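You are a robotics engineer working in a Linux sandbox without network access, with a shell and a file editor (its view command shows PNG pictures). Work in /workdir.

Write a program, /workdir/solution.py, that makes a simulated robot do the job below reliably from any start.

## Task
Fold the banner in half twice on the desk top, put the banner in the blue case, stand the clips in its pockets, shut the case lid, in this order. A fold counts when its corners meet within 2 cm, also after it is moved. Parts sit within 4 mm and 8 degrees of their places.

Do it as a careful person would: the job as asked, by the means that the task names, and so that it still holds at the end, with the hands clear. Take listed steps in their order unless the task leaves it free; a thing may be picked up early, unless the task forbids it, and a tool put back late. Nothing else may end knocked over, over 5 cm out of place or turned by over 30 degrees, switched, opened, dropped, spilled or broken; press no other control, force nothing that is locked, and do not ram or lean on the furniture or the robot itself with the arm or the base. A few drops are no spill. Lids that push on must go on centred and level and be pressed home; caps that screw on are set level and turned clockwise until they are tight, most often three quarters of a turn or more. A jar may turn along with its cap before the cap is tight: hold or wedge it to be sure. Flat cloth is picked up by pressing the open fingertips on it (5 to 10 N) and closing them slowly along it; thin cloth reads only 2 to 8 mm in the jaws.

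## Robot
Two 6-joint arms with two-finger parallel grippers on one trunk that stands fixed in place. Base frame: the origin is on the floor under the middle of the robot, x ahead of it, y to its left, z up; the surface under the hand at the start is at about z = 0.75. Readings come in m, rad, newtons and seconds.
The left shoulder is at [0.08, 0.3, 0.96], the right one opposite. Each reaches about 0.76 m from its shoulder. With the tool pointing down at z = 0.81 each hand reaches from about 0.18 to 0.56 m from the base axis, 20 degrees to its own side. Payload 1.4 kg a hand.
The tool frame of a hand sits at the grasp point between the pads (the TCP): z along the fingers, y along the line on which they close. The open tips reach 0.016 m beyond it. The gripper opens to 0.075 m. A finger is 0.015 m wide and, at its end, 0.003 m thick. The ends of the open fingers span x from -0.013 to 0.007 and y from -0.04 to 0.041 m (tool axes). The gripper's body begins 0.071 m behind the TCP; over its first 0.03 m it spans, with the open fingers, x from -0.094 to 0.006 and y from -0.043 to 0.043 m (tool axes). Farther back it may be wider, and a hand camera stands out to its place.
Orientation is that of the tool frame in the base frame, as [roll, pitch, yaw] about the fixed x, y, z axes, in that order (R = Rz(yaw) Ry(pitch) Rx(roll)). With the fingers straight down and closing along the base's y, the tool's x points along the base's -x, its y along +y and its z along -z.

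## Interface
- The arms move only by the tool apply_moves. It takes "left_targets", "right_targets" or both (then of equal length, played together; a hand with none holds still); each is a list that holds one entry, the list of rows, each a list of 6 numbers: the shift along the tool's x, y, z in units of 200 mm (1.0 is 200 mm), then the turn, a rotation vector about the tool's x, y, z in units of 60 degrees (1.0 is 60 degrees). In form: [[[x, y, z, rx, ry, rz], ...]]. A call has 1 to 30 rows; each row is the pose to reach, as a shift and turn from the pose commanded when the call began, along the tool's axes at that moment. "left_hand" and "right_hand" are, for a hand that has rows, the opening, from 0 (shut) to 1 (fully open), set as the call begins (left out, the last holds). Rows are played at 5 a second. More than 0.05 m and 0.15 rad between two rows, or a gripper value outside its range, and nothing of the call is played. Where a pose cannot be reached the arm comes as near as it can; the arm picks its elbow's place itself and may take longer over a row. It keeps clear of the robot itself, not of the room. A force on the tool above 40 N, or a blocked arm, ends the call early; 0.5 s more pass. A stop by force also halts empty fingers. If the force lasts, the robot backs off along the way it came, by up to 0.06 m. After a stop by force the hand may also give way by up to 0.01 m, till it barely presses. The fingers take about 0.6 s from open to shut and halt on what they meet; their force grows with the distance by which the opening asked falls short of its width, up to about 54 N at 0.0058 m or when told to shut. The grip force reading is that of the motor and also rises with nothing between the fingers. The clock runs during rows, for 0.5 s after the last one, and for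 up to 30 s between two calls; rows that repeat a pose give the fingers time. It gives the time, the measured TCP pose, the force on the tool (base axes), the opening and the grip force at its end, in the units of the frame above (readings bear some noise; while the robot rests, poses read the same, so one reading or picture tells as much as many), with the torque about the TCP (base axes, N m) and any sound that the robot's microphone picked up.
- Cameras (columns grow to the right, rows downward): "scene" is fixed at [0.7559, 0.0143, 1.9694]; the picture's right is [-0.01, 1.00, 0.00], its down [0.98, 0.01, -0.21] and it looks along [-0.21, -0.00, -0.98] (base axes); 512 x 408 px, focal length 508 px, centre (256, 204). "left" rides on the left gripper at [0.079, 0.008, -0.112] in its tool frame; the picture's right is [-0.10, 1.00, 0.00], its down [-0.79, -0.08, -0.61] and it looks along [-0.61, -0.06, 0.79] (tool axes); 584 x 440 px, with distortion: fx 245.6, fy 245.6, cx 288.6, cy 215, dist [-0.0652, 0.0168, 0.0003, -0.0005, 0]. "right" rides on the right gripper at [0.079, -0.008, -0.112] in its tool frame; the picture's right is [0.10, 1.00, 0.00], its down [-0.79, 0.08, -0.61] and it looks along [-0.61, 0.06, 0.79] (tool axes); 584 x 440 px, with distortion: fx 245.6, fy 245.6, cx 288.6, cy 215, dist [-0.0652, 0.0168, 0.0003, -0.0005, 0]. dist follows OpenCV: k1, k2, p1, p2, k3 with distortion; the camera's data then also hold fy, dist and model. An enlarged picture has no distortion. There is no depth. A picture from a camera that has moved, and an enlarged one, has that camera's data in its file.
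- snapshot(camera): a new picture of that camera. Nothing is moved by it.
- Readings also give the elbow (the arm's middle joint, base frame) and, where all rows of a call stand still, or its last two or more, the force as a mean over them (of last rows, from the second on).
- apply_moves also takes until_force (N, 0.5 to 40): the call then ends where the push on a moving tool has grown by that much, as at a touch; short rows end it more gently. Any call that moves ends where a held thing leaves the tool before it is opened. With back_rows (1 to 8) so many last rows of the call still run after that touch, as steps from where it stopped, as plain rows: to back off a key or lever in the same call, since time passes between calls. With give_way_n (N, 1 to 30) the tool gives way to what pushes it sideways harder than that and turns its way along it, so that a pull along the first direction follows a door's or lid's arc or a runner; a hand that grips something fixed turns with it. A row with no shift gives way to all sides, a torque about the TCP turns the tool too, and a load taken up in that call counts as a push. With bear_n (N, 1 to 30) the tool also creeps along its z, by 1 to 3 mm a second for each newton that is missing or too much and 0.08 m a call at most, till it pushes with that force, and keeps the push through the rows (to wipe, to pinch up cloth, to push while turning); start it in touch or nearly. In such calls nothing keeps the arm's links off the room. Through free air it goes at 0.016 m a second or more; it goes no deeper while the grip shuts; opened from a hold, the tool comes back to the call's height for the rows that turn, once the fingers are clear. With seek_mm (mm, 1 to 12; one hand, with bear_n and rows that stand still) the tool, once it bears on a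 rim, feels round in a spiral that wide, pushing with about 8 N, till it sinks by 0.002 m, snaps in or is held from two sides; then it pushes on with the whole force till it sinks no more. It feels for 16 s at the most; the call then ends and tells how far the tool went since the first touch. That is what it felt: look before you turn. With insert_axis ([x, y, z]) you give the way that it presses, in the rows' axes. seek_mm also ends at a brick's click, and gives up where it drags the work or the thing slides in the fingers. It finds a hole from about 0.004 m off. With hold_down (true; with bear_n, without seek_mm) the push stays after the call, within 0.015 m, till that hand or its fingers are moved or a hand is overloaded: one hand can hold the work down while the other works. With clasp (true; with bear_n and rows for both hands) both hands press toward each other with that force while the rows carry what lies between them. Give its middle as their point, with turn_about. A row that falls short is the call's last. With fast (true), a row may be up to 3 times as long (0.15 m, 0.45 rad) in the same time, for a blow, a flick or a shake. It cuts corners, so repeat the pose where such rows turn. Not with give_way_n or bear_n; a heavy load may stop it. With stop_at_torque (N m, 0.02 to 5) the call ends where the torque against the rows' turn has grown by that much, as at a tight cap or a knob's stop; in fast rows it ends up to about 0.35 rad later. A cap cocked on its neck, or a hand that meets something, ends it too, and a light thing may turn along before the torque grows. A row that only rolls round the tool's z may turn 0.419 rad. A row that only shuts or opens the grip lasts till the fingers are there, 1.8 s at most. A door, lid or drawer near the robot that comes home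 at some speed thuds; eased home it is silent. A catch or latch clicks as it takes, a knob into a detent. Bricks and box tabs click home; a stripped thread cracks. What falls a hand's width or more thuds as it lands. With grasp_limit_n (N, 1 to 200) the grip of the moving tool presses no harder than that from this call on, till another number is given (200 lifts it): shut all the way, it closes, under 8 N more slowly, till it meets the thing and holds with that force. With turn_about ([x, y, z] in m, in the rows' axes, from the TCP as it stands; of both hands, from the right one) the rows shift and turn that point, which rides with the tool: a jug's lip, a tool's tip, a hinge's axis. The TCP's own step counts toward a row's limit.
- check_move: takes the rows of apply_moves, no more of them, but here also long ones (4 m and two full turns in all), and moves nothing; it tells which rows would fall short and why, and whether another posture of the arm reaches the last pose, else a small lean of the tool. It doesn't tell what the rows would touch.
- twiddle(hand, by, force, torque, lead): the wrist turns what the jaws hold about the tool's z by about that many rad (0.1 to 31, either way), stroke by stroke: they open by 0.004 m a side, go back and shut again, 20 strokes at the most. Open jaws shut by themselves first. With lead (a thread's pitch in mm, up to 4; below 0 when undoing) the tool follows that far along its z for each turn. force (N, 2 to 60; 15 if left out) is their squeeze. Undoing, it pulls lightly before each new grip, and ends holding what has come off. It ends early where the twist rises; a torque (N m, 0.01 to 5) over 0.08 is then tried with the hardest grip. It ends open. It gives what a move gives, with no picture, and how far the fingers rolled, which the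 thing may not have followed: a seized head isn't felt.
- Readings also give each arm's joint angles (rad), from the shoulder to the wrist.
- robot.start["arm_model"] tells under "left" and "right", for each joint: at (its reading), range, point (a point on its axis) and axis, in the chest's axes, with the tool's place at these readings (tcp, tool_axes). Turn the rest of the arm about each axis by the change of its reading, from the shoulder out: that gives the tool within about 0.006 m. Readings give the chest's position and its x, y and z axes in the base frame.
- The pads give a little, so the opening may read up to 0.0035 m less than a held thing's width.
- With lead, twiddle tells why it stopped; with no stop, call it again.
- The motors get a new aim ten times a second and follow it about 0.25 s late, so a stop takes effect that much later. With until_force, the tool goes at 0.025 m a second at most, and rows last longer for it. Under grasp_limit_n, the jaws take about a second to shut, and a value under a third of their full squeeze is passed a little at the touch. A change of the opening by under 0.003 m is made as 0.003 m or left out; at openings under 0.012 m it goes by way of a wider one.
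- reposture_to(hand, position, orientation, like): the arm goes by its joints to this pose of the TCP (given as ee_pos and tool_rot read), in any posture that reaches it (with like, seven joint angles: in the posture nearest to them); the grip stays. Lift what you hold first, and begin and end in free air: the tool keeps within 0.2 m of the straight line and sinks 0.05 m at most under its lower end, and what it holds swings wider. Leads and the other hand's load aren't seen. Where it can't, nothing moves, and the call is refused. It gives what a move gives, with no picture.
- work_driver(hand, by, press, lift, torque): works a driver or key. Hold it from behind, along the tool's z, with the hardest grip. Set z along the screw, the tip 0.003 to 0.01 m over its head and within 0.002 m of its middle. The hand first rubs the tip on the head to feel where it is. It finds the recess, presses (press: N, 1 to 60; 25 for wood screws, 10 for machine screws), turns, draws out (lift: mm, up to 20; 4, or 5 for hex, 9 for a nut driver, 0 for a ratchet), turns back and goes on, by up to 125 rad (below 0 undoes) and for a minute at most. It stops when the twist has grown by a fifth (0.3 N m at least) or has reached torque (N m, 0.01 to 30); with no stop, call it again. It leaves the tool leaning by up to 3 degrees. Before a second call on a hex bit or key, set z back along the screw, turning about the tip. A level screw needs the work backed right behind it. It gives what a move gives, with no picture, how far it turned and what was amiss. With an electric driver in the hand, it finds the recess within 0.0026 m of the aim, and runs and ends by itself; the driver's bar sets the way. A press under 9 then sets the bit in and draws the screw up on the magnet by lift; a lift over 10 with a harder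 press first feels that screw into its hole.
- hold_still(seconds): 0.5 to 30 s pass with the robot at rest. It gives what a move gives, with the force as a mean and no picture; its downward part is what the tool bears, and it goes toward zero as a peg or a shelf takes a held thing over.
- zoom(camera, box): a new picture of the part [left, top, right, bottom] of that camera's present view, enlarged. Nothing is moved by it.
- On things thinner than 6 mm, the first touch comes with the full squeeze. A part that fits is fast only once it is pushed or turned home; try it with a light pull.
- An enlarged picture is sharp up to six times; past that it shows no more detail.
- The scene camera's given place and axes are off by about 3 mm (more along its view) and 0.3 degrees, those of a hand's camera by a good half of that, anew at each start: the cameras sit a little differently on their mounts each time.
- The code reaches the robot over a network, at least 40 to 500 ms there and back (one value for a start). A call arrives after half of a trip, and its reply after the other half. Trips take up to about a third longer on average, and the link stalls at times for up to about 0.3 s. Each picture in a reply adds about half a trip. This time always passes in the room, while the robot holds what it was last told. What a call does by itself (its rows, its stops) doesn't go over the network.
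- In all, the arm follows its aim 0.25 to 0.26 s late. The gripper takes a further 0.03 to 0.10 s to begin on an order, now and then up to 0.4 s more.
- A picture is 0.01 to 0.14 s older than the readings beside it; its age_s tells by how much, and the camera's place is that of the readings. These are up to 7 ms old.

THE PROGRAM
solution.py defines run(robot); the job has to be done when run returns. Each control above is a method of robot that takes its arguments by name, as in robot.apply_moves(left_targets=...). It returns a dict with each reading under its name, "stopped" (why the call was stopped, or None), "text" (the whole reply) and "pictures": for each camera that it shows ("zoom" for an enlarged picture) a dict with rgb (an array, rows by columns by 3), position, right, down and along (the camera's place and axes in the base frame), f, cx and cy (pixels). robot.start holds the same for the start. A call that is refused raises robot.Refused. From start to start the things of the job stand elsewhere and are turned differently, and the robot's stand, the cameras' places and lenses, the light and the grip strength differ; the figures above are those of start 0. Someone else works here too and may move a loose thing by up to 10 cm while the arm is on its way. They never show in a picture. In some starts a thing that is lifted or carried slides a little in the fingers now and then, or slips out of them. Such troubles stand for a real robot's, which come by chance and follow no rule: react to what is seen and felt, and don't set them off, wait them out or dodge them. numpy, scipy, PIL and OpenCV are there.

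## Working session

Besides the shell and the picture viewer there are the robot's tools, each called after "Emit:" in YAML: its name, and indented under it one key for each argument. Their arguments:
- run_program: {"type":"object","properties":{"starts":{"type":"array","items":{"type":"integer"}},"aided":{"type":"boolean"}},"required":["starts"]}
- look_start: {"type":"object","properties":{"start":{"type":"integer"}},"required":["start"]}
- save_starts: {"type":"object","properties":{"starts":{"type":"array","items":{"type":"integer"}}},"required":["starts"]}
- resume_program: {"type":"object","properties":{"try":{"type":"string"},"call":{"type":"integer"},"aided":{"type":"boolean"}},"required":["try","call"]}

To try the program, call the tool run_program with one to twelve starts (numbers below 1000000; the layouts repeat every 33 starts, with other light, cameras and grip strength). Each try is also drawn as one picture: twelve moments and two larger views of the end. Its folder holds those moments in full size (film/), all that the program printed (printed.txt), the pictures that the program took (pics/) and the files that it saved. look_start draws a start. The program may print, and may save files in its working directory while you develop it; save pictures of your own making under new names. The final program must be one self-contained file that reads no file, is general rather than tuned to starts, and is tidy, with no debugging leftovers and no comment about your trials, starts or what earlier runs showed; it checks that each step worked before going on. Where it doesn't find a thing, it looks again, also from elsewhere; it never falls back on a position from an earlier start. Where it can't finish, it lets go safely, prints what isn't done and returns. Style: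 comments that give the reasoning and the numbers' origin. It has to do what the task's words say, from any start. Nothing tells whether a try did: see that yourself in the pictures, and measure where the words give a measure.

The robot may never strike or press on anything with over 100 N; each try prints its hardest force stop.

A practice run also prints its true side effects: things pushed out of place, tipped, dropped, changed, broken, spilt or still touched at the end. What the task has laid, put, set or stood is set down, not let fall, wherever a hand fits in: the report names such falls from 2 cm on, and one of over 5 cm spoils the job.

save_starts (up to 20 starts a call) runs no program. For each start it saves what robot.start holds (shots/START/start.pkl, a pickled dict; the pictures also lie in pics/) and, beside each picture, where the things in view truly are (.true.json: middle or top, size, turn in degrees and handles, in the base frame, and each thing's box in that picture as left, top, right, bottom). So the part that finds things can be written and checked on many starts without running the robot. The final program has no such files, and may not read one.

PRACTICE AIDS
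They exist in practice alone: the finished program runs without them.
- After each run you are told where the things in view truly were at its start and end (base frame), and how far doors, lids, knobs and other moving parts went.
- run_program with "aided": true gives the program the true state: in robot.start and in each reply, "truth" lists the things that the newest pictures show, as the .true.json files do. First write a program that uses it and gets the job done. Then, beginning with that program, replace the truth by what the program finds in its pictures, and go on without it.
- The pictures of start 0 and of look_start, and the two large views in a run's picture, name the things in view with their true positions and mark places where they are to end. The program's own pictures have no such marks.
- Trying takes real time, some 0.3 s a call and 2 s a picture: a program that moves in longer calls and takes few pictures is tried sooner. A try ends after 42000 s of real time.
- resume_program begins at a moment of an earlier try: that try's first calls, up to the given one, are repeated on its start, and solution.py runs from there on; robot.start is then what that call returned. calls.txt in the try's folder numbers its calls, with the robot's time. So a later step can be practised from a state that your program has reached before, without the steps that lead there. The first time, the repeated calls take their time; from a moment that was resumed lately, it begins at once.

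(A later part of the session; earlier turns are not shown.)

```bash
cd /workdir && cut -c1-260 runs/050_start7/log.txt
```

```text
[0|1] restored 381 614.2 278.4
[280.5|8] sheet [300,150] -0.04 w 416 d [256,255,256,256,258] ext [259,416] corners [('4', 91), ('3', 89)] A 0.106
[280.5|8] checkpoint flat_385 385
[280.5|10] plan ([('[458,352]', 86, 0), ('[440,-61]', 88, 0)], '[323,138]') 1.3
[301.2|196] pleat l [458,352] yaw 86 tilt 0.0  press 2,-1,-2 shut 4,-0,-3 risen -2,-1,2 nipped -2,-0,2 gap 0.002
[301.2|201] pleat r [440,-61] yaw 88 tilt 0.0  press -0,2,3 shut 1,1,3 risen 0,1,1 nipped -1,-2,1 gap 0.002
[304.8|252]    light [0.0023, 0.0023] again [0.002, 0.002]
[311.2|367]    still [[0,201,-138],[11,203,-138],[23,-211,-135],[13,-205,-135]] span 382
[316.4|461]    down [[-131,198,-14],[-131,201,-14],[-106,-217,-14],[-112,-213,-14]] span 378
[324.4|524] sheet [329,130] 0.03 w 417 d [148,147,147,148,147] ext [151,416] corners [('2', 92), ('7', 88)] A 0.061
[324.4|524] FOLD1 true 7 True top-bottom l,r ['[1,3,0]', '[-6,4,0]'] [[0,205,1],[1,208,1],[11,-208,1],[5,-204,1]]
[324.4|524] checkpoint fold1_413 413
[340.4|731] pleat l [478,134] yaw 2 tilt 0.0  press 2,-2,-1 shut -5,-1,-2 risen -0,-2,-1 nipped -0,-1,-0 gap 0.0023
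[343.9|792] pleat l [478,134] yaw 2 tilt 0.0  dragged -1,-2,-3 gap 0.002
[350.4|912] sheet [342,132] 0.04 w 385 d [147,147,148,148,148] ext [150,388] corners [('2', 92), ('6', 89)] A 0.057
[350.4|914]   keel ridge [[11,190,2],[10,193,1],[23,-191,1],[20,-185,1]] [0.0403, 0.0403]
[350.4|914] RIDGE True 15 gathered [32,31]
[357.1|945]    hover r [0,0,-1]
[365.7|1064]    risen 14 [0,0,0]
[373.5|1170]    shut [-1,0,0] 0.0096 light [0.0132] again [0.0102]
[373.5|1174]   keel right [[-3,183,2],[-3,187,1],[9,-191,1],[2,-181,2]] [0.0403, 0.0102]
[373.5|1174] TAKE False
[378.6|1215] sheet [338,130] 0.04 w 379 d [147,148,148,147,149] ext [152,386] corners [('2', 91), ('10', 86)] A 0.056
[391.8|1343] sheet [348,123] 0.06 w 412 d [147,147,147,146,149] ext [151,419] corners [('2', 92), ('8', 87)] A 0.061
[391.8|1343] FOLD1 true 10 False top-bottom l,r ['[1,-3,1]', '[-6,8,0]'] [[0,201,2],[-1,205,1],[11,-205,1],[5,-197,1]]
[391.8|1343] checkpoint fold1_466 466
[391.8|1343] FLATTEN False
[391.8|1347] sheet [348,123] 0.06 w 411 d [147,147,147,145,148] ext [151,419] corners [('2', 93), ('9', 86)] A 0.061
[391.8|1347] UNFOLD True
[409.2|1456] pleat l [380,323] yaw -84 tilt 0.0  press 2,2,-1 shut -23,-2,-1 risen 0,0,-1 nipped 0,0,-1 gap 0.002
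[409.2|1459] pleat r [402,-69] yaw 93 tilt 0.0  press -0,-1,3 shut -25,-1,4 risen -1,-0,0 nipped -1,-0,0 gap 0.002
[412.7|1493]    light [0.0023, 0.0023] again [0.002, 0.002]
[414.4|1522]   keel unfolding [[49,200,90],[-17,211,1],[-16,-198,3],[76,-196,68]] [0.002, 0.002]
[414.4|1522] TIME UP
```

View /workdir/runs/050_start7/film.png

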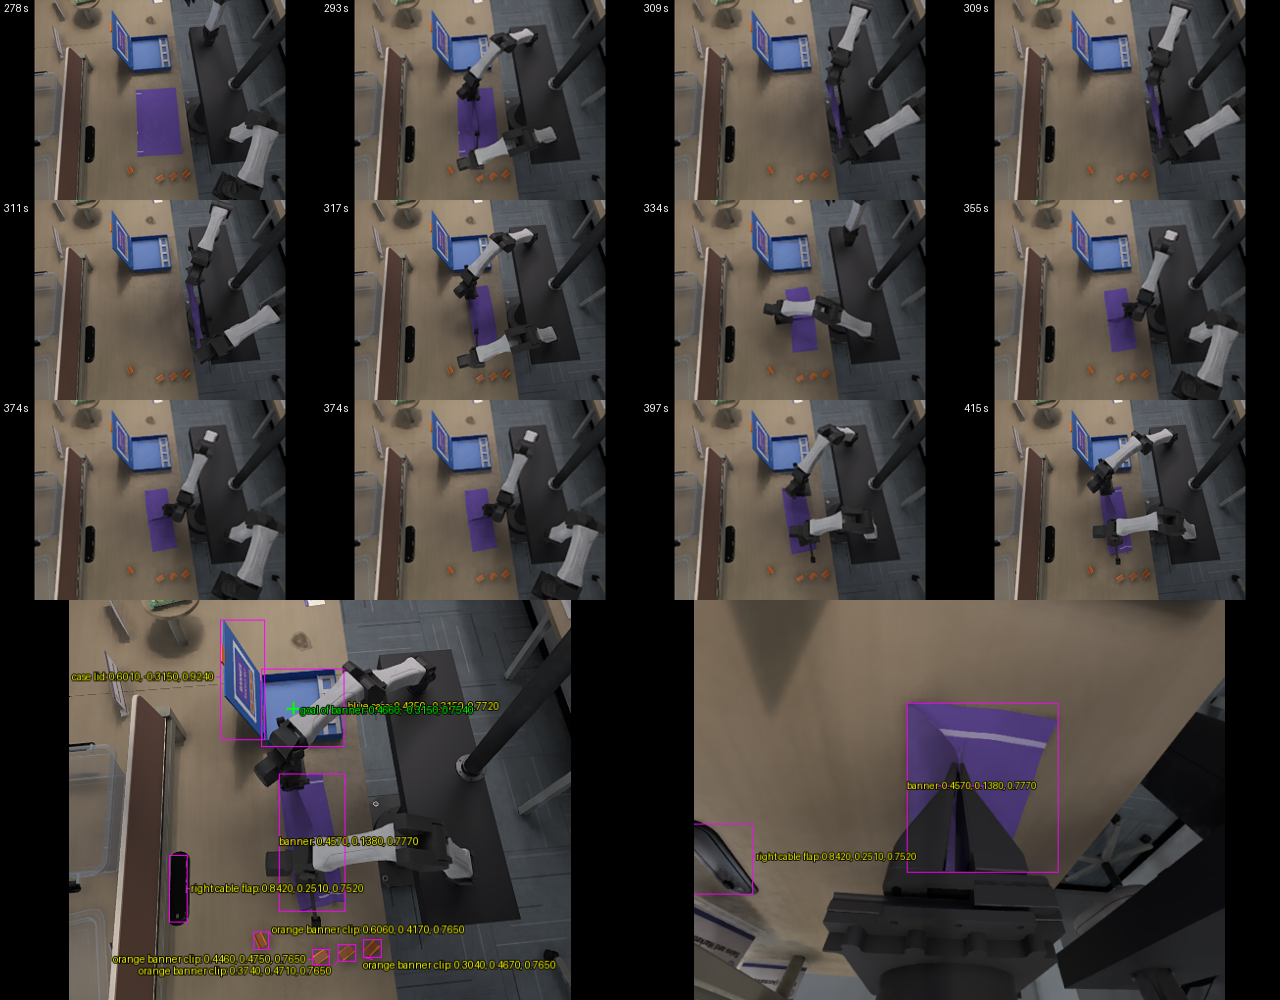

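```bash
cd /workdir && wc -c src/*.py && cat src/50_cloth.py
```

```text
 19115 src/10_motion.py
  5098 src/20_pictures.py
  7069 src/25_fitting.py
  3835 src/27_models.py
  9912 src/30_bannerview.py
  4360 src/35_clipview.py
 10441 src/40_eyes.py
  7255 src/45_calibration.py
  4776 src/48_crew.py
 19506 src/50_cloth.py
 17441 src/55_spread.py
 17095 src/60_fold.py
  5433 src/65_stow.py
 16048 src/70_clips.py
  6089 src/80_lid.py
  1404 src/90_run.py
154877 total
# ---------------------------------------------------------------------------------------------
# Handling cloth
# ---------------------------------------------------------------------------------------------

PINCH_DEPTH = 0.02  # the arm gives about 0.4 N for each millimetre, so this presses with some 8 N
LAYER = 0.002  # the height of the cloth as it lies
# The jaws read up to 1 mm on nothing, about 2 mm on a pleat of one layer, 3 mm on one of two, and 12 mm if its top is flat.
PINCHED, TWO_LAYERS, WEDGED = 0.0011, 0.0025, 0.007
GATHERED = 0.036  # the banner bends no finer than every 21 mm, so a pleat takes up 42 mm; this leaves its foot a little open
NIP_HEIGHT = 0.0065  # of the fingertips over the flat cloth while they take a pleat that stands: well clear of the one, low on the other
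SWING = 0.115  # of a shake: about the longest row that the arm takes
HANG_BACK = 0.065  # the banner hangs this far before the place to which its lower edge is drawn
# Kinds of pinch: the angle from a tip's inward direction at which the fingers best close, how far off that they may be,
# and what a radian off costs. Closing along an edge raises a pleat, which runs in from that edge as a fold does.
ROUGH = (0.0, 1.4, 1.0)
SPIKE = (np.pi / 2, 1.6, 1.5)
PLEAT = (np.pi / 2, 0.25, 5.0)
MIDDLE = (np.pi / 2, 0.1, 0.0)
PLEAT_INSET = 0.016  # the fingers' middle keeps this far inside an edge along which they close
# Openings: a small pinch takes no other layer of a heap along, a larger one more surely raises a loop from flat cloth.
ON_HEAP, ON_TIP, ON_FLAT = 0.04, 0.048, 0.06


class Pinch:
    """A way for a hand to pinch the cloth at a tip of its outline.

    One fingertip stands on the cloth, the other on the desk just outside it. The hand follows inward as they close,
    so the first stays where it is and the second pushes all layers up between them.
    Closing across a tip, the hand stays where it is.
    """

    def __init__(self, hand, tip, yaw, tilt, opening):
        self.hand, self.tip, self.yaw, self.tilt, self.opening = hand, tip, yaw, tilt, opening
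        closing = across(heading(yaw))
        self.closing = closing if closing @ tip.inward >= 0 else -closing
        straight = self.closing @ tip.inward
        self.scoop = min(1.0, np.sqrt(2) * straight) if straight > 0.25 else 0.0
        aside = min(PLEAT_INSET / np.sin(tip.angle / 2), 0.024) * (tip.inward - straight * self.closing)
        # The outer finger starts 7 mm outside the edge that it pushes.
        self.inset = self.scoop * (opening / 2 - 0.007) * self.closing + aside
        self.sweep = self.scoop * opening / 2 * self.closing
        self.cost = 0.0
        self.shift, self.depth = np.zeros(2), 0.0  # how far aside and down the hand aims while it presses
        self.floor = 0.0  # the height that its fingertips read meanwhile

    @property
    def anchor(self):
        """The place on the cloth that the fingertips hold."""
        return self.tip.place + self.inset + self.sweep

    def keep_behind(self, edge):
        """Move in so that no finger goes over the desk's edge, where it would catch. Returns by how much."""
        short = max(0.0, edge + 0.015 + abs(self.closing[0]) * self.opening / 2 - self.tip.place[0] - self.inset[0])
        self.inset = self.inset + [short, 0]
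        return short

    def pose(self, rise, shift=(0, 0), shut=0.0):
        """The pose with the fingertips this far above the desk, once the fingers have shut by that share."""
        # The inner fingertip stands higher by a layer, so that the outer one stays on the desk.
        lean = self.scoop * LAYER / max(self.opening * (1 - shut), 0.02)
        axes = turn(np.append(-across(self.closing), 0) * lean) @ tool(self.yaw, self.tilt)
        return at(self.tip.place + self.inset + shift + shut * self.sweep, rise) - TIP * axes[:, 2], axes


class Grasp:
    """Both hands holding the banner: their axes in a lane along x, how far left of its middle each is, the cloth's drop."""

    def __init__(self, axes, lefts, drop):
        self.axes, self.lefts, self.drop = axes, lefts, drop

    @classmethod
    def of(cls, pinches, drop):
        """The grasp that keeps these pinches as they are to the cloth."""
        end = Lane.behind([p.tip for p in pinches])
        return cls({p.hand: tool(p.yaw - end.slant, p.tilt) for p in pinches},
                   {p.hand: (p.anchor - end.origin) @ end.left - 0.001 * SIDE[p.hand] for p in pinches}, drop)

    @property
    def span(self):
        return self.lefts["left"] - self.lefts["right"]

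    def spanning(self, span):
        return Grasp(self.axes, {hand: left + SIDE[hand] * (span - self.span) / 2 for hand, left in self.lefts.items()}, self.drop)

    def turned(self, slant, lean):
        return {hand: yawed(slant) @ turn([0, lean, 0]) @ axes for hand, axes in self.axes.items()}

    def poses(self, lane, ahead, height, lean=0.0):
        """The hands' poses at a station: this far along a lane and above the desk, the wrists leaning ahead by so much."""
        return both_at({hand: at(lane.point(ahead, left), height) for hand, left in self.lefts.items()}, self.turned(lane.slant, lean))


class ClothPlanner(Crew):
    """Chooses pinches and lanes that the arms can manage. Costs count roughly in radians of awkwardness."""

    def pinch_choices(self, hand, tip, opening, kind=None):
        """The pinches that the arm can make at a tip, best first. A narrow tip is simply taken between the fingers."""
        best, leeway, price = kind or (ROUGH if tip.angle > np.radians(50) else SPIKE)
        out, choices = outward(hand, tip.place), []
        askews = [askew for askew in np.arange(-7, 9) * np.pi / 16 if abs(abs(askew) - best) < leeway]
        for askew, side in product(askews, (-1, 1)):
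            yaw, off = out + wrap(bearing(tip.inward) + askew + side * np.pi / 2 - out), abs(askew) - best
            for tilt in (0, 0.15, 0.3, 0.45, 0.6, 0.75, -0.2, -0.4) if abs(yaw - out) < JOINT_HIGH[5] else ():
                pinch = Pinch(hand, tip, yaw, tilt, opening)
                pinch.cost = price * abs(off) + 0.2 * abs(yaw - out) + 2 * abs(tilt) + 40 * pinch.keep_behind(self.edge)
                if self.can_make(pinch):
                    choices.append(pinch)
        return sorted(choices, key=lambda pinch: pinch.cost)

    def can_make(self, pinch):
        hand, down = pinch.hand, pinch.pose(0)
        return (all(joint_room(hand, *pose) > 0.08 for pose in (pinch.pose(-0.015, shut=1), pinch.pose(0.04), down))
                and off_trunk(hand, pinch.pose(-PINCH_DEPTH)) > TRUNK_ROOM - 0.005 and self.case.clearance(hand, down) > 0.01
                and off_desk(hand, down) > 0.008
                and min(self.case.clearance(hand, pose, walls=False) for pose in (down, pinch.pose(0.1))) > 0.03)

    def pairs(self, tips, *how):
        """The two hands' pinches at these tips that leave room between the arms, best first, one for each pair of yaws."""
        choices, yaws = [self.pinch_choices(hand, tip, *how) for hand, tip in zip(HANDS, tips)], set()
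        for pair in sorted(product(*choices), key=pinching_cost)[:1500]:
            if (pair[0].yaw, pair[1].yaw) not in yaws and all(
                    between_arms({p.hand: p.pose(rise, shut=shut) for p in pair}) > ARM_ROOM for rise, shut in ((0, 1), (0.05, 0))):
                yaws.add((pair[0].yaw, pair[1].yaw))
                yield pair

    def best_pair(self, ends, *how):
        """The best pinches at any of these pairs of tips, or None."""
        return min((pair for tips in ends for pair in islice(self.pairs(tips, *how), 1)), key=pinching_cost, default=None)

    def lanes(self, widths, depth, slants, backs=(0.06,)):
        """Lanes between the case and the row of clips for a cloth with this near and far width and this depth.

        It stays behind the desk's edge by one of backs, and as far from the robot's beam, which the hands' cameras would meet.
        """
        beside, lanes = self.case.place[1] + CASE_HALF, []
        for slant, back in product(slants, backs):
            spots = np.array([Lane([0, 0], slant).point(ahead, side * width / 2) for ahead, width in zip((0, depth), widths) for side in (1, -1)])
            for apart in np.arange(0.025, max(0.59 - np.ptp(spots[:, 1]), 0.05), 0.03):
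                origin = [max(self.edge, 0.23) + back, beside + apart] - spots.min(0)
                lanes.append(Lane(origin, slant, 12 * max(0.0, 0.08 - apart) + 0.2 * abs(slant)))
        return sorted(lanes, key=lambda lane: lane.cost)

    def strain(self, grasp, lane, ahead, height, lean=0.0):
        """What a station costs: much where room is lacking, and a little where the hands have to leave the grasp's axes."""
        poses = grasp.poses(lane, ahead, height, lean)
        lacks, bent = [ARM_ROOM - between_arms(poses)], 0.0
        for hand, axes in grasp.turned(lane.slant, lean).items():
            pose = poses[hand]
            lacks += [TRUNK_ROOM - off_trunk(hand, pose), 0.012 - off_desk(hand, pose), 0.1 * (0.05 - joint_room(hand, *pose)),
                      0.03 - self.case.clearance(hand, pose, walls=False), 0.015 - self.case.clearance(hand, pose)]
            bent += norm(turn_between(pose[1], axes))
        return 200 * np.maximum(lacks, 0).sum() + bent * (1.5 if height < 0.03 else 0.2)

    def best_lane(self, grasp, lanes, stations, onward, least=np.inf):
        """The cheapest lane, or None if none costs under least, and its cost.

        For a lane, stations gives those on the way to it, and onward the cost of the next step there.
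        """
        best = None
        for lane in lanes:
            cost = lane.cost
            for station in stations(lane):
                cost += self.strain(grasp, *station) if cost < least else 0
            cost += onward(lane) if cost < least else 0
            if cost < least:
                best, least = lane, cost
        return best, least


def pinching_cost(pinches):
    return sum(pinch.cost for pinch in pinches) if pinches else 10.0


class ClothHands(ClothPlanner):
    """The moves that spreading, folding and stowing have in common."""

    def holds(self, hand, least=0.0004):
        """Whether the jaws are shut on cloth; a pinch may have crept down to its last layer."""
        return least < self.arms.gap(hand) < 0.025

    def look(self):
        self.park()
        views = map(self.eyes.banner, chain([None], self.other_views()))
        view = next((view for view in views if view.found), None)
        if view is None:
            raise Trouble("the banner is not to be seen on the desk")
        dbg_view(view, self)
        return view

    def hover(self, pinches):
        """Bring the opened fingers over the places of these pinches. Returns whether they got there."""
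        return not self.travel({p.hand: p.pose(0.04) for p in pinches}, {p.hand: p.opening for p in pinches}, 0.12, wait=1)

    def pinch(self, pinch):
        """Make this pinch; if it comes up empty or wedged, it is made once more, larger. Returns whether it holds."""
        arms, hand = self.arms, pinch.hand
        if not self.hover([pinch]):
            return False
        stopped = self.press_and_close(pinch)
        if not (stopped or PINCHED < arms.gap(hand) < WEDGED):
            vars(pinch).update(vars(Pinch(hand, pinch.tip, pinch.yaw, pinch.tilt, min(pinch.opening + 0.015, FULL_GAP))))
            pinch.inset = pinch.inset + 0.012 * pinch.tip.inward
            pinch.keep_behind(self.edge)
            arms.grip({hand: pinch.opening})
            arms.go(hand, pinch.pose(0.04), speed=0.1, wait=1)
            self.press_and_close(pinch)
        return self.holds(hand, PINCHED)

    def press(self, pinches):
        """Press the fingertips down from just above. Returns why it was stopped, if it was."""
        arms = self.arms
        stopped = arms.follow({p.hand: [p.pose(0.014)] for p in pinches}, 0.1, wait=1)
        for p in pinches:
            # Going on the same way, the joints keep the same lag, so what is off here can be taken out on the way down.
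            lag = p.pose(0.014)[0] - arms.pose(p.hand)[0]
            p.shift, p.depth = lag[:2], PINCH_DEPTH - min(lag[2], 0)
        # Any faster, the touch itself can read as 40 N.
        return stopped or arms.follow({p.hand: [p.pose(-p.depth, p.shift)] for p in pinches}, 0.04)

    def gather(self, pinches, shares):
        """Press the fingertips down and shut them in steps, by these shares. Returns why it was stopped, if it was."""
        stopped = self.press(pinches)
        dbg_pinch(self, pinches, 'press')
        for share in () if stopped else shares:
            stopped = self.arms.play({p.hand: [p.pose(-p.depth, p.shift, share)] for p in pinches},
                                     {p.hand: p.opening * (1 - share) for p in pinches}, grasp_limit_n=30)
            stopped = None if stopped and LOST in stopped else stopped
            if stopped:
                break
        dbg_pinch(self, pinches, 'shut')
        return stopped

    def press_and_close(self, pinch):
        """From just above: press, shut the fingers and lift a little. Returns why it was stopped, if it was."""
        stopped = self.gather([pinch], (1 / 3, 2 / 3, 1))
        self.arms.go(pinch.hand, pinch.pose(0.025, shut=1), gap=0, speed=0.12, wait=1, despite=FALSE_ALARMS + (LOST,))
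        dbg_pinch(self, [pinch], 'up')
        return stopped

    def pleat(self, pinches):
        """Raise a pleat in flat cloth at each of these pinches and take it. Returns whether all hands hold one.

        Pressing fingers that shut all the way would push its sides over each other, and one would end up the longer.
        So they gather only as much as stands up well, rise off the flat cloth and take it by its sides.
        """
        if not self.hover(pinches) or self.gather(pinches, np.array([0.5, 1]) * GATHERED / ON_FLAT):
            return False
        for p in pinches:
            # The pleat stands between the fingers, wherever these have drifted to.
            off = self.arms.pose(p.hand)[0] - p.pose(0)[0]
            p.inset, p.sweep, p.floor = p.inset + off[:2], np.zeros(2), off[2]
        return self.nip(pinches)

    def nip(self, pinches):
        """Shut the fingers on the pleats that stand between them; where one is missed, once more and lower."""
        arms, empty = self.arms, pinches
        for height in (NIP_HEIGHT, NIP_HEIGHT / 3):
            hands = [p.hand for p in empty]
            arms.follow({p.hand: [p.pose(p.floor + height)] for p in empty}, 0.06, dict.fromkeys(hands, ON_FLAT - GATHERED),
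                        despite=FALSE_ALARMS + (LOST,))
            arms.settle(hands, 0.002, 3)
            dbg_nip(self, empty, 'risen')
            arms.grip(dict.fromkeys(hands, 0.0), despite=(LOST,))
            dbg_nip(self, empty, 'nipped')
            empty = [p for p in empty if not self.holds(p.hand, PINCHED)]
            if not empty:
                return all(arms.gap(p.hand) < WEDGED for p in pinches)
        return False

    def release(self, ways, opening=0.06):
        """Open the fingers, each hand going its way meanwhile so that the pinched loop can unroll there, and lift them."""
        arms, starts = self.arms, dict(self.arms.aim)
        for share in (0.5, 1):
            # Where the closing line slopes, the hand rises by what the lower finger would sink.
            shifts = {hand: share * opening / 2 * np.append(way, abs(starts[hand][1][2, 1])) for hand, way in ways.items()}
            arms.play({hand: [within_reach(hand, (starts[hand][0] + shift, starts[hand][1]), ELBOW_BENT)] for hand, shift in shifts.items()},
                      dict.fromkeys(ways, share * opening), despite=FALSE_ALARMS + (LOST,))
        arms.follow({hand: [within_reach(hand, raised(arms.aim[hand], 0.05), ELBOW_BENT)] for hand in ways}, 0.1)

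    def let_go(self):
        """Set down what the hands hold, in the middle of the free desk if it hangs from them, and draw them back."""
        arms = self.arms
        holding = [hand for hand in HANDS if self.holds(hand)]
        if any(fingertips(arms.pose(hand))[2] > DESK_Z + 0.045 for hand in holding):
            self.park([hand for hand in HANDS if hand not in holding])
            lane = Lane([max(self.edge + 0.1, 0.32), self.case.place[1] + 0.38], 0.0)
            height = max(arms.aim[hand][0][2] for hand in holding) - DESK_Z
            grasp = Grasp(dict.fromkeys(HANDS, POINTING_DOWN), {hand: 0.11 * SIDE[hand] for hand in HANDS}, height)
            path = [grasp.poses(lane, 0.12 * (1 - share), share * height + 0.015) for share in (0.8, 0.4, 0)]
            arms.follow({hand: [poses[hand] for poses in path] for hand in holding}, 0.2)
        shut = [hand for hand in HANDS if arms.gap(hand) < 0.025 and stride(arms.aim[hand], PARKED[hand]) > 0.01]
        if shut:
            arms.grip(dict.fromkeys(shut, 0.04))
        self.park()

    def carry(self, stations, speed=0.2, **options):
        """Both hands through a list of pairs of poses. Returns whether both still hold."""
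        stopped = self.arms.follow({hand: [station[hand] for station in stations] for hand in HANDS}, speed, **options)
        return not stopped and all(map(self.holds, HANDS))

    def span(self):
        return norm(fingertips(self.arms.pose("left")) - fingertips(self.arms.pose("right")))

    def hands_lane(self):
        """The lane that starts midway between the hands, square to the line through them."""
        left, right = (fingertips(self.arms.aim[hand])[:2] for hand in HANDS)
        return Lane((left + right) / 2, wrap(bearing(left - right) - np.pi / 2))

    def hang(self, grasp, lane, ahead, height, speed=0.25):
        """Lift what both hands hold off the desk to a station, turning the pair as they go. Returns whether they hold."""
        starts = [fingertips(self.arms.aim[hand]) for hand in HANDS]
        middle, slant = (starts[0] + starts[1]) / 2, self.hands_lane().slant
        goal = at(lane.point(ahead, np.mean(list(grasp.lefts.values()))), height)
        spans = [norm((starts[0] - starts[1])[:2]), grasp.span]
        before = {hand: yawed(-slant) @ self.arms.aim[hand][1] for hand in HANDS}
        stations = []
        for share in np.linspace(0, 1, 7)[1:]:
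            # The pair turns before it is high, where the forearms would be in each other's way.
            turned = min(1.0, 1.5 * share)
            way = Lane((middle + (goal - middle) * share)[:2], slant + (lane.slant - slant) * turned)
            axes = {hand: turn(turn_between(before[hand], grasp.axes[hand]) * turned) @ before[hand] for hand in HANDS}
            lefts = {hand: SIDE[hand] * np.interp(share, [0, 1], spans) / 2 for hand in HANDS}
            stations.append(Grasp(axes, lefts, 0).poses(way, 0, middle[2] - DESK_Z + (goal[2] - middle[2]) * share**0.8))
        return self.carry(stations, speed)

    def shake(self, swings):
        """Rows to and fro are near the second sway of the hanging cloth: it whips, and layers that cling fall open."""
        rows = {hand: [within_reach(hand, (self.arms.aim[hand][0] + swing * share, self.arms.aim[hand][1]))
                       for share in (1, 0) * 5] for hand, swing in swings.items()}
        return not self.arms.play(rows, wait=8) and all(map(self.holds, swings))

    def shake_out(self, lane):
        return self.shake({hand: np.append(SWING * lane.ahead - 0.005 * SIDE[hand] * lane.left, -0.02) for hand in HANDS})
```

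```bash
cd /workdir && cat src/60_fold.py src/65_stow.py
```

```text
# ---------------------------------------------------------------------------------------------
# Folding
# ---------------------------------------------------------------------------------------------

OVERDRAW = 0.03  # the folded banner is drawn on by this much while it is laid down, which pulls it straight
CREASE_IN = 0.009  # the fingers' middle keeps this far inside the crease, so that they take it and not the upper layer alone
RIDGE_DRAG = 0.015  # the halves of the strip swing in about their middles, so this gathers twice as much at its open side
RIDGE_OPENING = 0.04  # allows for the errors of camera and arm
RIDGE_INSETS = {"left": 0.012, "right": 0.018}  # of the hands' places from the ridge's ends
SLIDING_GAP = 0.018  # loose round the packet's crease, yet too narrow for it to fall over
LEANS = np.arange(0, 0.76, 0.15)
# Of the 2 cm by which corners may lie apart, so much may show after the first fold and after both.
STRIP_APART, PACKET_APART = 0.01, 0.016


class Astride:
    """A way for a hand to stand astride a ridge of the cloth, this far along the ridge's lane.

    Two hands on one ridge are so near each other that they have to tilt apart along it and to lean to their own sides.
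    """

    def __init__(self, hand, ridge, ahead, opening, tilt, lean):
        self.hand, self.ridge, self.ahead, self.opening, self.tilt, self.lean = hand, ridge, ahead, opening, tilt, lean
        self.axes = yawed(ridge.slant) @ turn([-SIDE[hand] * lean, 0, 0]) @ tool(0, tilt)
        # Where the right hand leans, its higher finger may pass over the inner layer.
        self.cost = (8 if hand == "right" else 1) * lean + 0.4 * abs(tilt)
        self.floor, self.height = 0.0, NIP_HEIGHT  # of the flat cloth as this hand feels it, and of the fingertips

    def leaning(self, more):
        return Astride(self.hand, self.ridge, self.ahead, self.opening, self.tilt, self.lean + more)

    def pose(self, height, shut=0.0, back=0.0):
        """The pose with the lowest corner of the fingertips this far above the desk, once they have shut by that share."""
        corner = (1 - shut) * self.opening / 2 * abs(self.axes[2, 1]) + 0.007 * abs(self.axes[2, 0])
        return at(self.ridge.point(self.ahead - back), height + corner) - TIP * self.axes[:, 2], self.axes


class Folder(Spreader):
    """Each fold: pinch a pleat at both ends of its line and lift it, so that the halves hang down alike, then lay them down.

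    The corners are never gripped: they hang free and trail side by side.
    """

    def drawing_up(self, grasp, lane):
        """Stations that let the hanging halves down before the desk's edge, draw them up over it and round into a lane.

        Set down on the desk's top instead, the lower half's edge would often be tucked under.
        """
        drop, inside = grasp.drop, np.sign(lane.slant) * (grasp.span / 2 + PLEAT_INSET)
        pivot = lane.point(-OVERDRAW, inside)
        slants = np.linspace(0, lane.slant, 1 + int(np.ceil(abs(lane.slant) / 0.3)))
        arc = [Lane(pivot - inside * across(heading(slant)), slant) for slant in slants]
        brink = self.edge - arc[0].origin[0]
        # Where the gap before the desk is narrow, the hands lean away from the robot's beam and stay above it.
        lean = 10 * max(0.0, BEAM_X + 0.045 - self.edge + self.overhang)
        over = [(brink - self.overhang, drop + 0.04, lean), (brink - self.overhang, max(drop - 0.04, BEAM_HEIGHT if lean else 0), lean),
                (brink - 0.3 * self.overhang, drop - 0.04, lean), (brink + 0.3 * drop, drop - 0.045)]
        # The heights follow the curve in which a dragged cloth hangs.
        down = [(0.82 * drop - OVERDRAW / 2, 0.42 * drop), (drop - 0.012, 0.025), (drop, 0.012)]
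        return ([(arc[0], *station) for station in over] + [(way, 0.58 * drop, 0.68 * drop) for way in arc]
                + [(lane, *station) for station in down])

    def best_fold_lane(self, grasp, lanes, onward, least=np.inf):
        def hardest(lane):
            stations = self.drawing_up(grasp, lane)
            return stations[-1], stations[-3], stations[-4]

        return self.best_lane(grasp, lanes, hardest, onward, least)

    def lay_folded(self, grasp, lane):
        """Lift the pleat that both hands hold and lay the halves down in the lane. Returns whether they held on."""
        arms, stations = self.arms, self.drawing_up(grasp, lane)
        # Up on the spot at first, so that neither half is rolled over on the desk.
        spot = self.hands_lane()
        if not (self.hang(grasp, Lane(spot.origin, 0.3 * spot.slant), 0, 0.8 * grasp.drop, 0.12)
                and self.hang(grasp, *stations[0][:3]) and self.carry([arms.aim], wait=5)):
            return False
        dbg_halves(self, 'still', stations[0][0])
        return self.carry([grasp.poses(*station) for station in stations[1:]], 0.1)

    def fold_once(self, sheet):
        """Long side onto long side. Returns the strip if the corners meet, else None."""
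        best, least = None, np.inf
        lanes = self.lanes((LONG, LONG), SHORT / 2, [0.0], (0.035, 0.06, 0.09, 0.12))
        for pinches in islice(self.pairs(sheet.on_sides(SHORT / 2), ON_FLAT, PLEAT), 8):
            grasp = Grasp.of(pinches, SHORT / 2 - PLEAT_HEIGHT)
            lane, cost = self.best_fold_lane(grasp, lanes, self.ease_of_folding_again, least - pinching_cost(pinches))
            if lane:
                best, least = (pinches, grasp, lane), cost + pinching_cost(pinches)
        log('plan', best and ([(mm(p.tip.place), round(np.degrees(p.yaw)), p.tilt) for p in best[0]], mm(best[2].origin)), round(least, 1))
        if best is None:
            return None
        pinches, grasp, lane = best
        laid = self.pleat(pinches) and self.lay_folded(grasp, lane)
        if laid:
            dbg_halves(self, 'down', lane)
            self.release(dict.fromkeys(HANDS, lane.ahead), 0.04)
        self.let_go()
        strip = laid and self.measure()
        dbg_fold(self, 1, strip, LONG, SHORT / 2, STRIP_APART)
        return strip if strip and strip.is_neat(LONG, SHORT / 2, STRIP_APART) else None

    def ways_astride(self, hand, ridge, ahead, opening, tilts, leans):
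        """Those that the arm can make, best first."""
        def is_possible(pose):
            return (joint_room(hand, *pose) > 0.08 and off_trunk(hand, pose) > TRUNK_ROOM and off_desk(hand, pose) > 0.008
                    and self.case.clearance(hand, pose, walls=False) > 0.03)

        ways = [Astride(hand, ridge, ahead, opening, tilt, lean) for tilt, lean in product(tilts, leans)]
        return sorted((way for way in ways if is_possible(way.pose(NIP_HEIGHT, 1)) and is_possible(way.pose(0.035))), key=lambda way: way.cost)

    def crease_pleat(self, middle, depth):
        """The left hand's best pinch at the crease of a strip with this midline, or None."""
        crease = middle.ends(depth + PLEAT_INSET - CREASE_IN)[0]
        return next((p for p in self.pinch_choices("left", crease, ON_FLAT, MIDDLE) if abs(p.yaw) < 1), None)

    def ridge_grips(self, ridge, depth):
        """The right and the left hand's best ways to take the two ends of a ridge, or None."""
        rights = [(right, arm_spheres("right", right.pose(NIP_HEIGHT, 1)))
                  for right in self.ways_astride("right", ridge, RIDGE_INSETS["right"], RIDGE_OPENING, LEANS, LEANS[:5])]
        lefts = [(left, [arm_spheres("left", left.pose(*stage)) for stage in ((NIP_HEIGHT, 1), (0.03, 0), (0.09, 0))])
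                 for left in self.ways_astride("left", ridge, depth - RIDGE_INSETS["left"], RIDGE_OPENING, (-0.3, -0.15, 0, 0.15), LEANS)]
        pairs = [(right, left) for (right, holding), (left, coming) in product(rights, lefts)
                 if all(between_spheres(holding, stage) > ARM_ROOM for stage in coming)]
        return min(pairs, key=pinching_cost, default=None)

    @lru_cache(None)
    def ease_of_folding_again(self, lane):
        """What it costs to raise a ridge and to take it, where the strip comes to lie within a centimetre of a lane."""
        costs = []
        for off in (-0.01, 0.01):
            pleat = self.crease_pleat(Lane(lane.origin + off, 0.0), SHORT / 2)
            grips = pleat and self.ridge_grips(Lane(lane.point(RIDGE_DRAG) + off, 0.0), SHORT / 2)
            costs.append(pinching_cost(grips and (pleat, *grips)))
        return np.mean(costs)

    def raise_ridge(self, strip):
        """Pinch a pleat at the middle of the crease and draw it away from the open side. Returns the strip as it is then, or None.

        Its halves swing in behind the pleat, and push up a ridge of both layers right across.
        """
        arms, pleat, drag = self.arms, self.crease_pleat(*strip.midline()), RIDGE_DRAG
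        for take in (self.pleat, lambda pinches: self.hover(pinches) and self.nip(pinches)) if pleat else ():
            held = take([pleat])
            if held:
                pleat.inset = pleat.inset + drag * strip.ahead
                arms.go("left", pleat.pose(pleat.floor + NIP_HEIGHT), speed=0.04)
                arms.settle(["left"], 0.002, 2)
                dbg_nip(self, [pleat], 'dragged')
                self.release({"left": np.zeros(2)}, 0.04)
            self.let_go()
            ridged = self.measure()
            open_side, crease = strip.width - ridged.width, strip.width - norm(np.subtract(*(c.place for c in ridged.far_corners())))
            dbg_keel(self, 'ridge', strip); log('RIDGE', held, mm(drag), 'gathered', mm([open_side, crease]))
            # A ridge that has taken up much more than its 42 mm is double or has a flat top.
            if not held or max(open_side, crease) > 0.054:
                break
            # With less than this its sides are so shallow that the fingers would push the outer layer off the inner one.
            if open_side > 0.026:
                return ridged
            drag = (0.04 - open_side) / 2
        return None

    def flatten(self):
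        """Draw a ridge out again by sliding the crease's ends apart. Returns the strip if it is neat then, else None."""
        strip = self.measure()
        tips = [strip.view.along_edge(corner, sign, 0.07) for corner, sign in zip(strip.far_corners(), (-1, 1))]
        presses = self.best_pair([tips], 0.006, PLEAT)
        if presses and self.hover(presses) and not self.press(presses):
            # The soft arms lag by half of this while the fingers slide.
            self.arms.follow({p.hand: [p.pose(-p.depth, p.shift + 0.05 * SIDE[p.hand] * strip.left)] for p in presses}, 0.05, wait=2)
        strip = self.measure()
        dbg_fold(self, 1, strip, LONG, SHORT / 2, STRIP_APART)
        return strip if strip.is_neat(LONG, SHORT / 2, STRIP_APART) else None

    def take_ridge(self, astride):
        """Shut the fingers on the ridge just above the flat cloth: pressing, they would slide the upper layer over the lower."""
        arms, hand = self.arms, astride.hand
        if self.travel({hand: astride.pose(0.035)}, {hand: astride.opening}, 0.11, wait=1):
            return False
        arms.settle([hand], 0.003, 2)
        dbg_hover(self, hand); log('   hover', hand[0], mm(arms.pose(hand)[0] - arms.aim[hand][0]))
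        # The desk is felt for, as the hand's height is known to no better than a centimetre.
        for height in np.arange(0.014, -0.03, -0.005):
            if arms.go(hand, astride.pose(height), speed=0.1):
                return False
            lag = arms.pose(hand)[0][2] - arms.aim[hand][0][2]
            if lag > 0.007:
                break
        astride.floor, astride.height = height + lag, height + lag + NIP_HEIGHT
        return self.shut_on(astride)

    def shut_on(self, astride):
        """Returns whether the fingers have the ridge between them."""
        arms, hand = self.arms, astride.hand
        for _ in range(2):
            arms.go(hand, astride.pose(astride.height), gap=astride.opening, speed=0.05)
            arms.settle([hand], 0.0015, 3)
            dbg_hover(self, hand); log('   risen', mm(astride.height), mm(arms.pose(hand)[0] - arms.aim[hand][0]))
            for shut in np.linspace(0, 1, 1 + int(np.ceil(astride.opening / 0.021)))[1:]:
                arms.play({hand: [astride.pose(astride.height, shut)]}, {hand: (1 - shut) * astride.opening}, wait=int(shut == 1),
                          grasp_limit_n=30, despite=(LOST,))
                if shut < 1:
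                    arms.settle([hand], 0.0025, 2)
            dbg_hover(self, hand); log('   shut', mm(arms.pose(hand)[0] - arms.aim[hand][0]), arms.gap(hand), dbg_light(self, [hand]))
            if self.holds(hand, PINCHED):
                return arms.gap(hand) < WEDGED
            dbg_keel(self, 'miss', astride.ridge)
            astride.height -= 0.004
        return False

    def crease_grip(self, grasp, lane):
        """The right hand's best way to stand astride the middle of the packet's crease, tilted to pass the lid; or None."""
        crease = Lane(lane.point(grasp.drop, grasp.lefts["right"] - RIDGE_INSETS["right"]), lane.slant + np.pi / 2)
        return next(iter(self.ways_astride("right", crease, SHORT / 4, SLIDING_GAP, LEANS[3:], LEANS[:4])), None)

    def ease_of_stowing(self, grasp, lane):
        """What it costs to take the packet by its crease and to steer it into the case, where it lies in a lane."""
        grip = self.crease_grip(grasp, lane)
        aside = lane.point(grasp.drop)[0] - self.case.place[0] - BAY_X
        return grip.cost + 2 * abs(lane.slant + np.pi / 2) + 5 * abs(aside) if grip else np.inf

    def slide_along(self, grip, lane):
        """Let go of the packet, the right hand staying astride its crease and moving to the middle. Returns whether it got there.

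        The crease then still stands upright and can be taken with all its layers. Once it has fallen over, any pinch shifts them.
        """
        arms = self.arms
        self.release({"left": lane.ahead}, 0.04)
        self.park(["left"])
        start = grip.pose(grip.height, back=grip.ahead - RIDGE_INSETS["right"])
        if arms.go("right", start, speed=0.06) or arms.grip({"right": SLIDING_GAP}, wait=2, despite=(LOST,)):
            return False
        dbg_hover(self, 'right'); dbg_spread(self, 'opened', lane)
        return not arms.go("right", grip.pose(grip.height), speed=0.04, wait=2)

    def lies_square(self, lane):
        """Whether the packet's trailing end, which the hand leaves in view, is little wider than one layer."""
        low, high = lane.origin - 0.17, lane.origin + 0.17
        view = BannerView(self.eyes.desk(low, high), low, high)
        if not view.found:
            return False
        aheads = view.line @ lane.ahead
        end = view.line[aheads < aheads.min() + 0.08]
        width = min(np.ptp(end @ across(heading(lane.slant + off))) for off in np.arange(-0.2, 0.21, 0.02))
        dbg_view(view, self); dbg_spread(self, 'FOLD2 ' + mm(width), lane)
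        return width < SHORT / 2 + PACKET_APART

    def lay_packet(self, right, left):
        """Lay the strip down folded by the ridge that the hands hold. Returns the right hand's stance at the crease, or None."""
        tilt = max(right.tilt, 0.45)
        axes = {"left": tool(np.pi / 2, min(left.tilt, tilt - 0.75)), "right": tool(np.pi / 2, tilt)}
        grasp = Grasp(axes, dict.fromkeys(HANDS, 0.0), LONG / 2 - PLEAT_HEIGHT).spanning(left.ahead - right.ahead)
        lanes = self.lanes((SHORT / 2, SHORT / 2), LONG / 2, np.arange(-1.5, -0.5, 0.15), (0.04, 0.07, 0.1))
        lane, cost = self.best_fold_lane(grasp, lanes, lambda lane: self.ease_of_stowing(grasp, lane))
        log('plan', mm(right.ridge.point(right.ahead)), [(round(float(k.tilt), 2), round(float(k.lean), 2)) for k in (left, right)], lane and (mm(lane.origin), round(float(lane.slant), 2)), round(cost, 1))
        if lane and self.lay_folded(grasp, lane):
            dbg_halves(self, 'down', lane)
            grip = self.crease_grip(grasp, lane)
            grip.height = right.floor + NIP_HEIGHT - LAYER / 2
            if self.slide_along(grip, lane) and self.lies_square(lane):
                return grip
        self.let_go()
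        return None

    def fold_again(self, strip):
        """One end of the strip onto the other. If the corners meet, returns the right hand's stance at the crease, else None.

        From above, the fingers would catch only the upper layer at the open side. So the pleat is begun at the crease,
        where the layers are one, and stands right across before the hands take it.
        """
        for _ in range(3):
            ridged = self.raise_ridge(strip)
            grips = ridged and self.ridge_grips(*ridged.midline())
            # The robot may reckon the left elbow nearer to the right wrist than it is, and hold it back.
            if grips and self.take_ridge(grips[0]) and any(map(self.take_ridge, (grips[1], grips[1].leaning(0.2)))):
                return self.lay_packet(*grips)
            self.let_go()
            strip = self.flatten()
            if not strip:
                break
        return None
# ---------------------------------------------------------------------------------------------
# Putting the banner in the case
# ---------------------------------------------------------------------------------------------

STOW_HEIGHT = 0.108
TAIL = 0.18  # how much of the packet trails behind the fingers
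TAIL_Y = 0.097  # where the packet's corners come to lie: it is 0.21 m long, in a case of 0.25 m


class Stower(Folder):
    """Takes the packet by the middle of its crease, all layers together, and draws it into the case."""

    def way_in(self, grip):
        """Poses that draw the packet over the wall and down to the floor.

        The hand stays high till the tail has dropped off the rim: lower, the tail would stand up against the wall and flip over.
        It keeps the tilt of its grip, as a tilt would steer the cloth aside.
        """
        case = self.case
        axes = yawed(case.yaw) @ turn([0.2, 0, 0]) @ tool(0, grip.tilt)
        start, rest = case.local(fingertips(grip.pose(0)))[1], TAIL_Y - TAIL
        stations = [(max(start - 0.06, 0.18), 0.075), (0.14, STOW_HEIGHT), (CASE_INSIDE - 0.92 * TAIL, STOW_HEIGHT),
                    (rest + 0.01, 0.06), (rest, 0.028), (rest, CASE_FLOOR + 0.012)]
        return [(case.point([BAY_X, y, height]) - TIP * axes[:, 2], axes) for y, height in stations]

    def draw_in(self, grip):
        if not self.eyes.check_case(self.case):
            self.eyes.find_case(self.eyes.scene())
        grip.height -= 0.003
        # If need be the outer layer will do, as the inner one lies within it all the way.
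        self.shut_on(grip)
        if self.holds("right") and not self.arms.go("right", *self.way_in(grip), speed=[0.1] * 2 + [0.06] * 4) and self.holds("right"):
            dbg_hover(self, 'right'); dbg_spread(self, 'inside', Lane(self.case.place, 0))
            self.release({"right": -0.4 * across(heading(self.case.yaw))}, 0.04)

    def look_at_case(self, *heights):
        """The banner in the case and beside it as if it lay at each of these heights, with its outline in the case's frame."""
        self.park()
        self.locate_case()
        low, high = self.case.place - 0.16, self.case.place + [0.16, 0.28]
        camera = self.eyes.desk(low, high)
        views = [BannerView(camera, low, high, height) for height in heights]
        return [(view, (view.line - self.case.place) @ yawed(self.case.yaw)[:2, :2]) for view in views]

    def is_stowed(self):
        """Whether the banner lies within the rim and clear of the pockets, with its layers still on one another."""
        (view, outline), (_, at_rim) = self.look_at_case(CASE_FLOOR + LAYER, CASE_RIM)
        dbg_view(view, self)
        if not view.found:
            return False
        packet = Sheet(view, self.case.yaw - np.pi / 2)
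        # When there is no time for another attempt, a doubtful fold is better than none.
        most_apart = PACKET_APART if self.arms.state["time"] < PATIENCE - 200 else 2 * PACKET_APART
        log('STOWED x', mm([outline[:, 0].min(), outline[:, 0].max()]), 'y', mm([outline[:, 1].min(), outline[:, 1].max()]), 'rim', mm(np.abs(at_rim).max(0)))
        dbg_fold(self, 3, packet, SHORT / 2, LONG / 2, most_apart); dbg_stowed(self)
        return (outline[:, 0].min() > DIVIDER_X[0] - 0.006 and np.abs(at_rim).max() < CASE_HALF + 0.004
                and packet.is_neat(SHORT / 2, LONG / 2, most_apart))

    def take_out(self):
        """Lift the banner back onto the desk if any of it is in the case. Returns whether it was."""
        for attempt in range(4):
            [(view, outline)] = self.look_at_case(CASE_FLOOR + LAYER)
            if np.abs(outline).max(1).min(initial=1) > CASE_HALF + 0.01:
                return attempt > 0
            # The hand fits in the middle of the bay, and beside the case.
            x, y, _ = np.moveaxis(self.case.local(view.chart.points), -1, 0)
            free = (abs(x - 0.015) < 0.05) & (abs(y) < 0.06) | (abs(x) < 0.08) & (y > CASE_HALF + 0.07)
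            depth = ndimage.distance_transform_edt(view.mask) * free
            place, ahead = view.chart.points[np.unravel_index(depth.argmax(), depth.shape)][:2], heading(self.case.yaw)
            tip = Tip.side(place - PLEAT_INSET * ahead, ahead)
            if depth.max() > 0 and self.pinch(Pinch("right", tip, self.case.yaw, 0.3, ON_TIP)):
                # High enough for the banner to hang clear of the walls, should it fall open.
                self.arms.go("right", *(upright("right", at(place + [-0.05, aside], 0.45), self.case.yaw) for aside in (0, 0.3)))
            self.let_go()
        raise Trouble("the banner lies badly in the case and would not come out")

    def stow(self, grip):
        """Returns whether the packet is in the case. If it is not, the banner is on the desk."""
        self.draw_in(grip)
        if not self.holds("right") and self.is_stowed():
            return True
        self.let_go()
        self.take_out()
        return False

    def pack(self, make_room):
        """Spread, fold twice and stow. Whichever of these goes wrong, the banner is spread out anew."""
        folded = False
        while True:
            sheet = self.spread(make_room, folded)
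            self.locate_case()
            strip = self.fold_once(sheet)
            grip = strip and self.fold_again(strip)
            if grip and self.stow(grip):
                return
            folded = not grip
```

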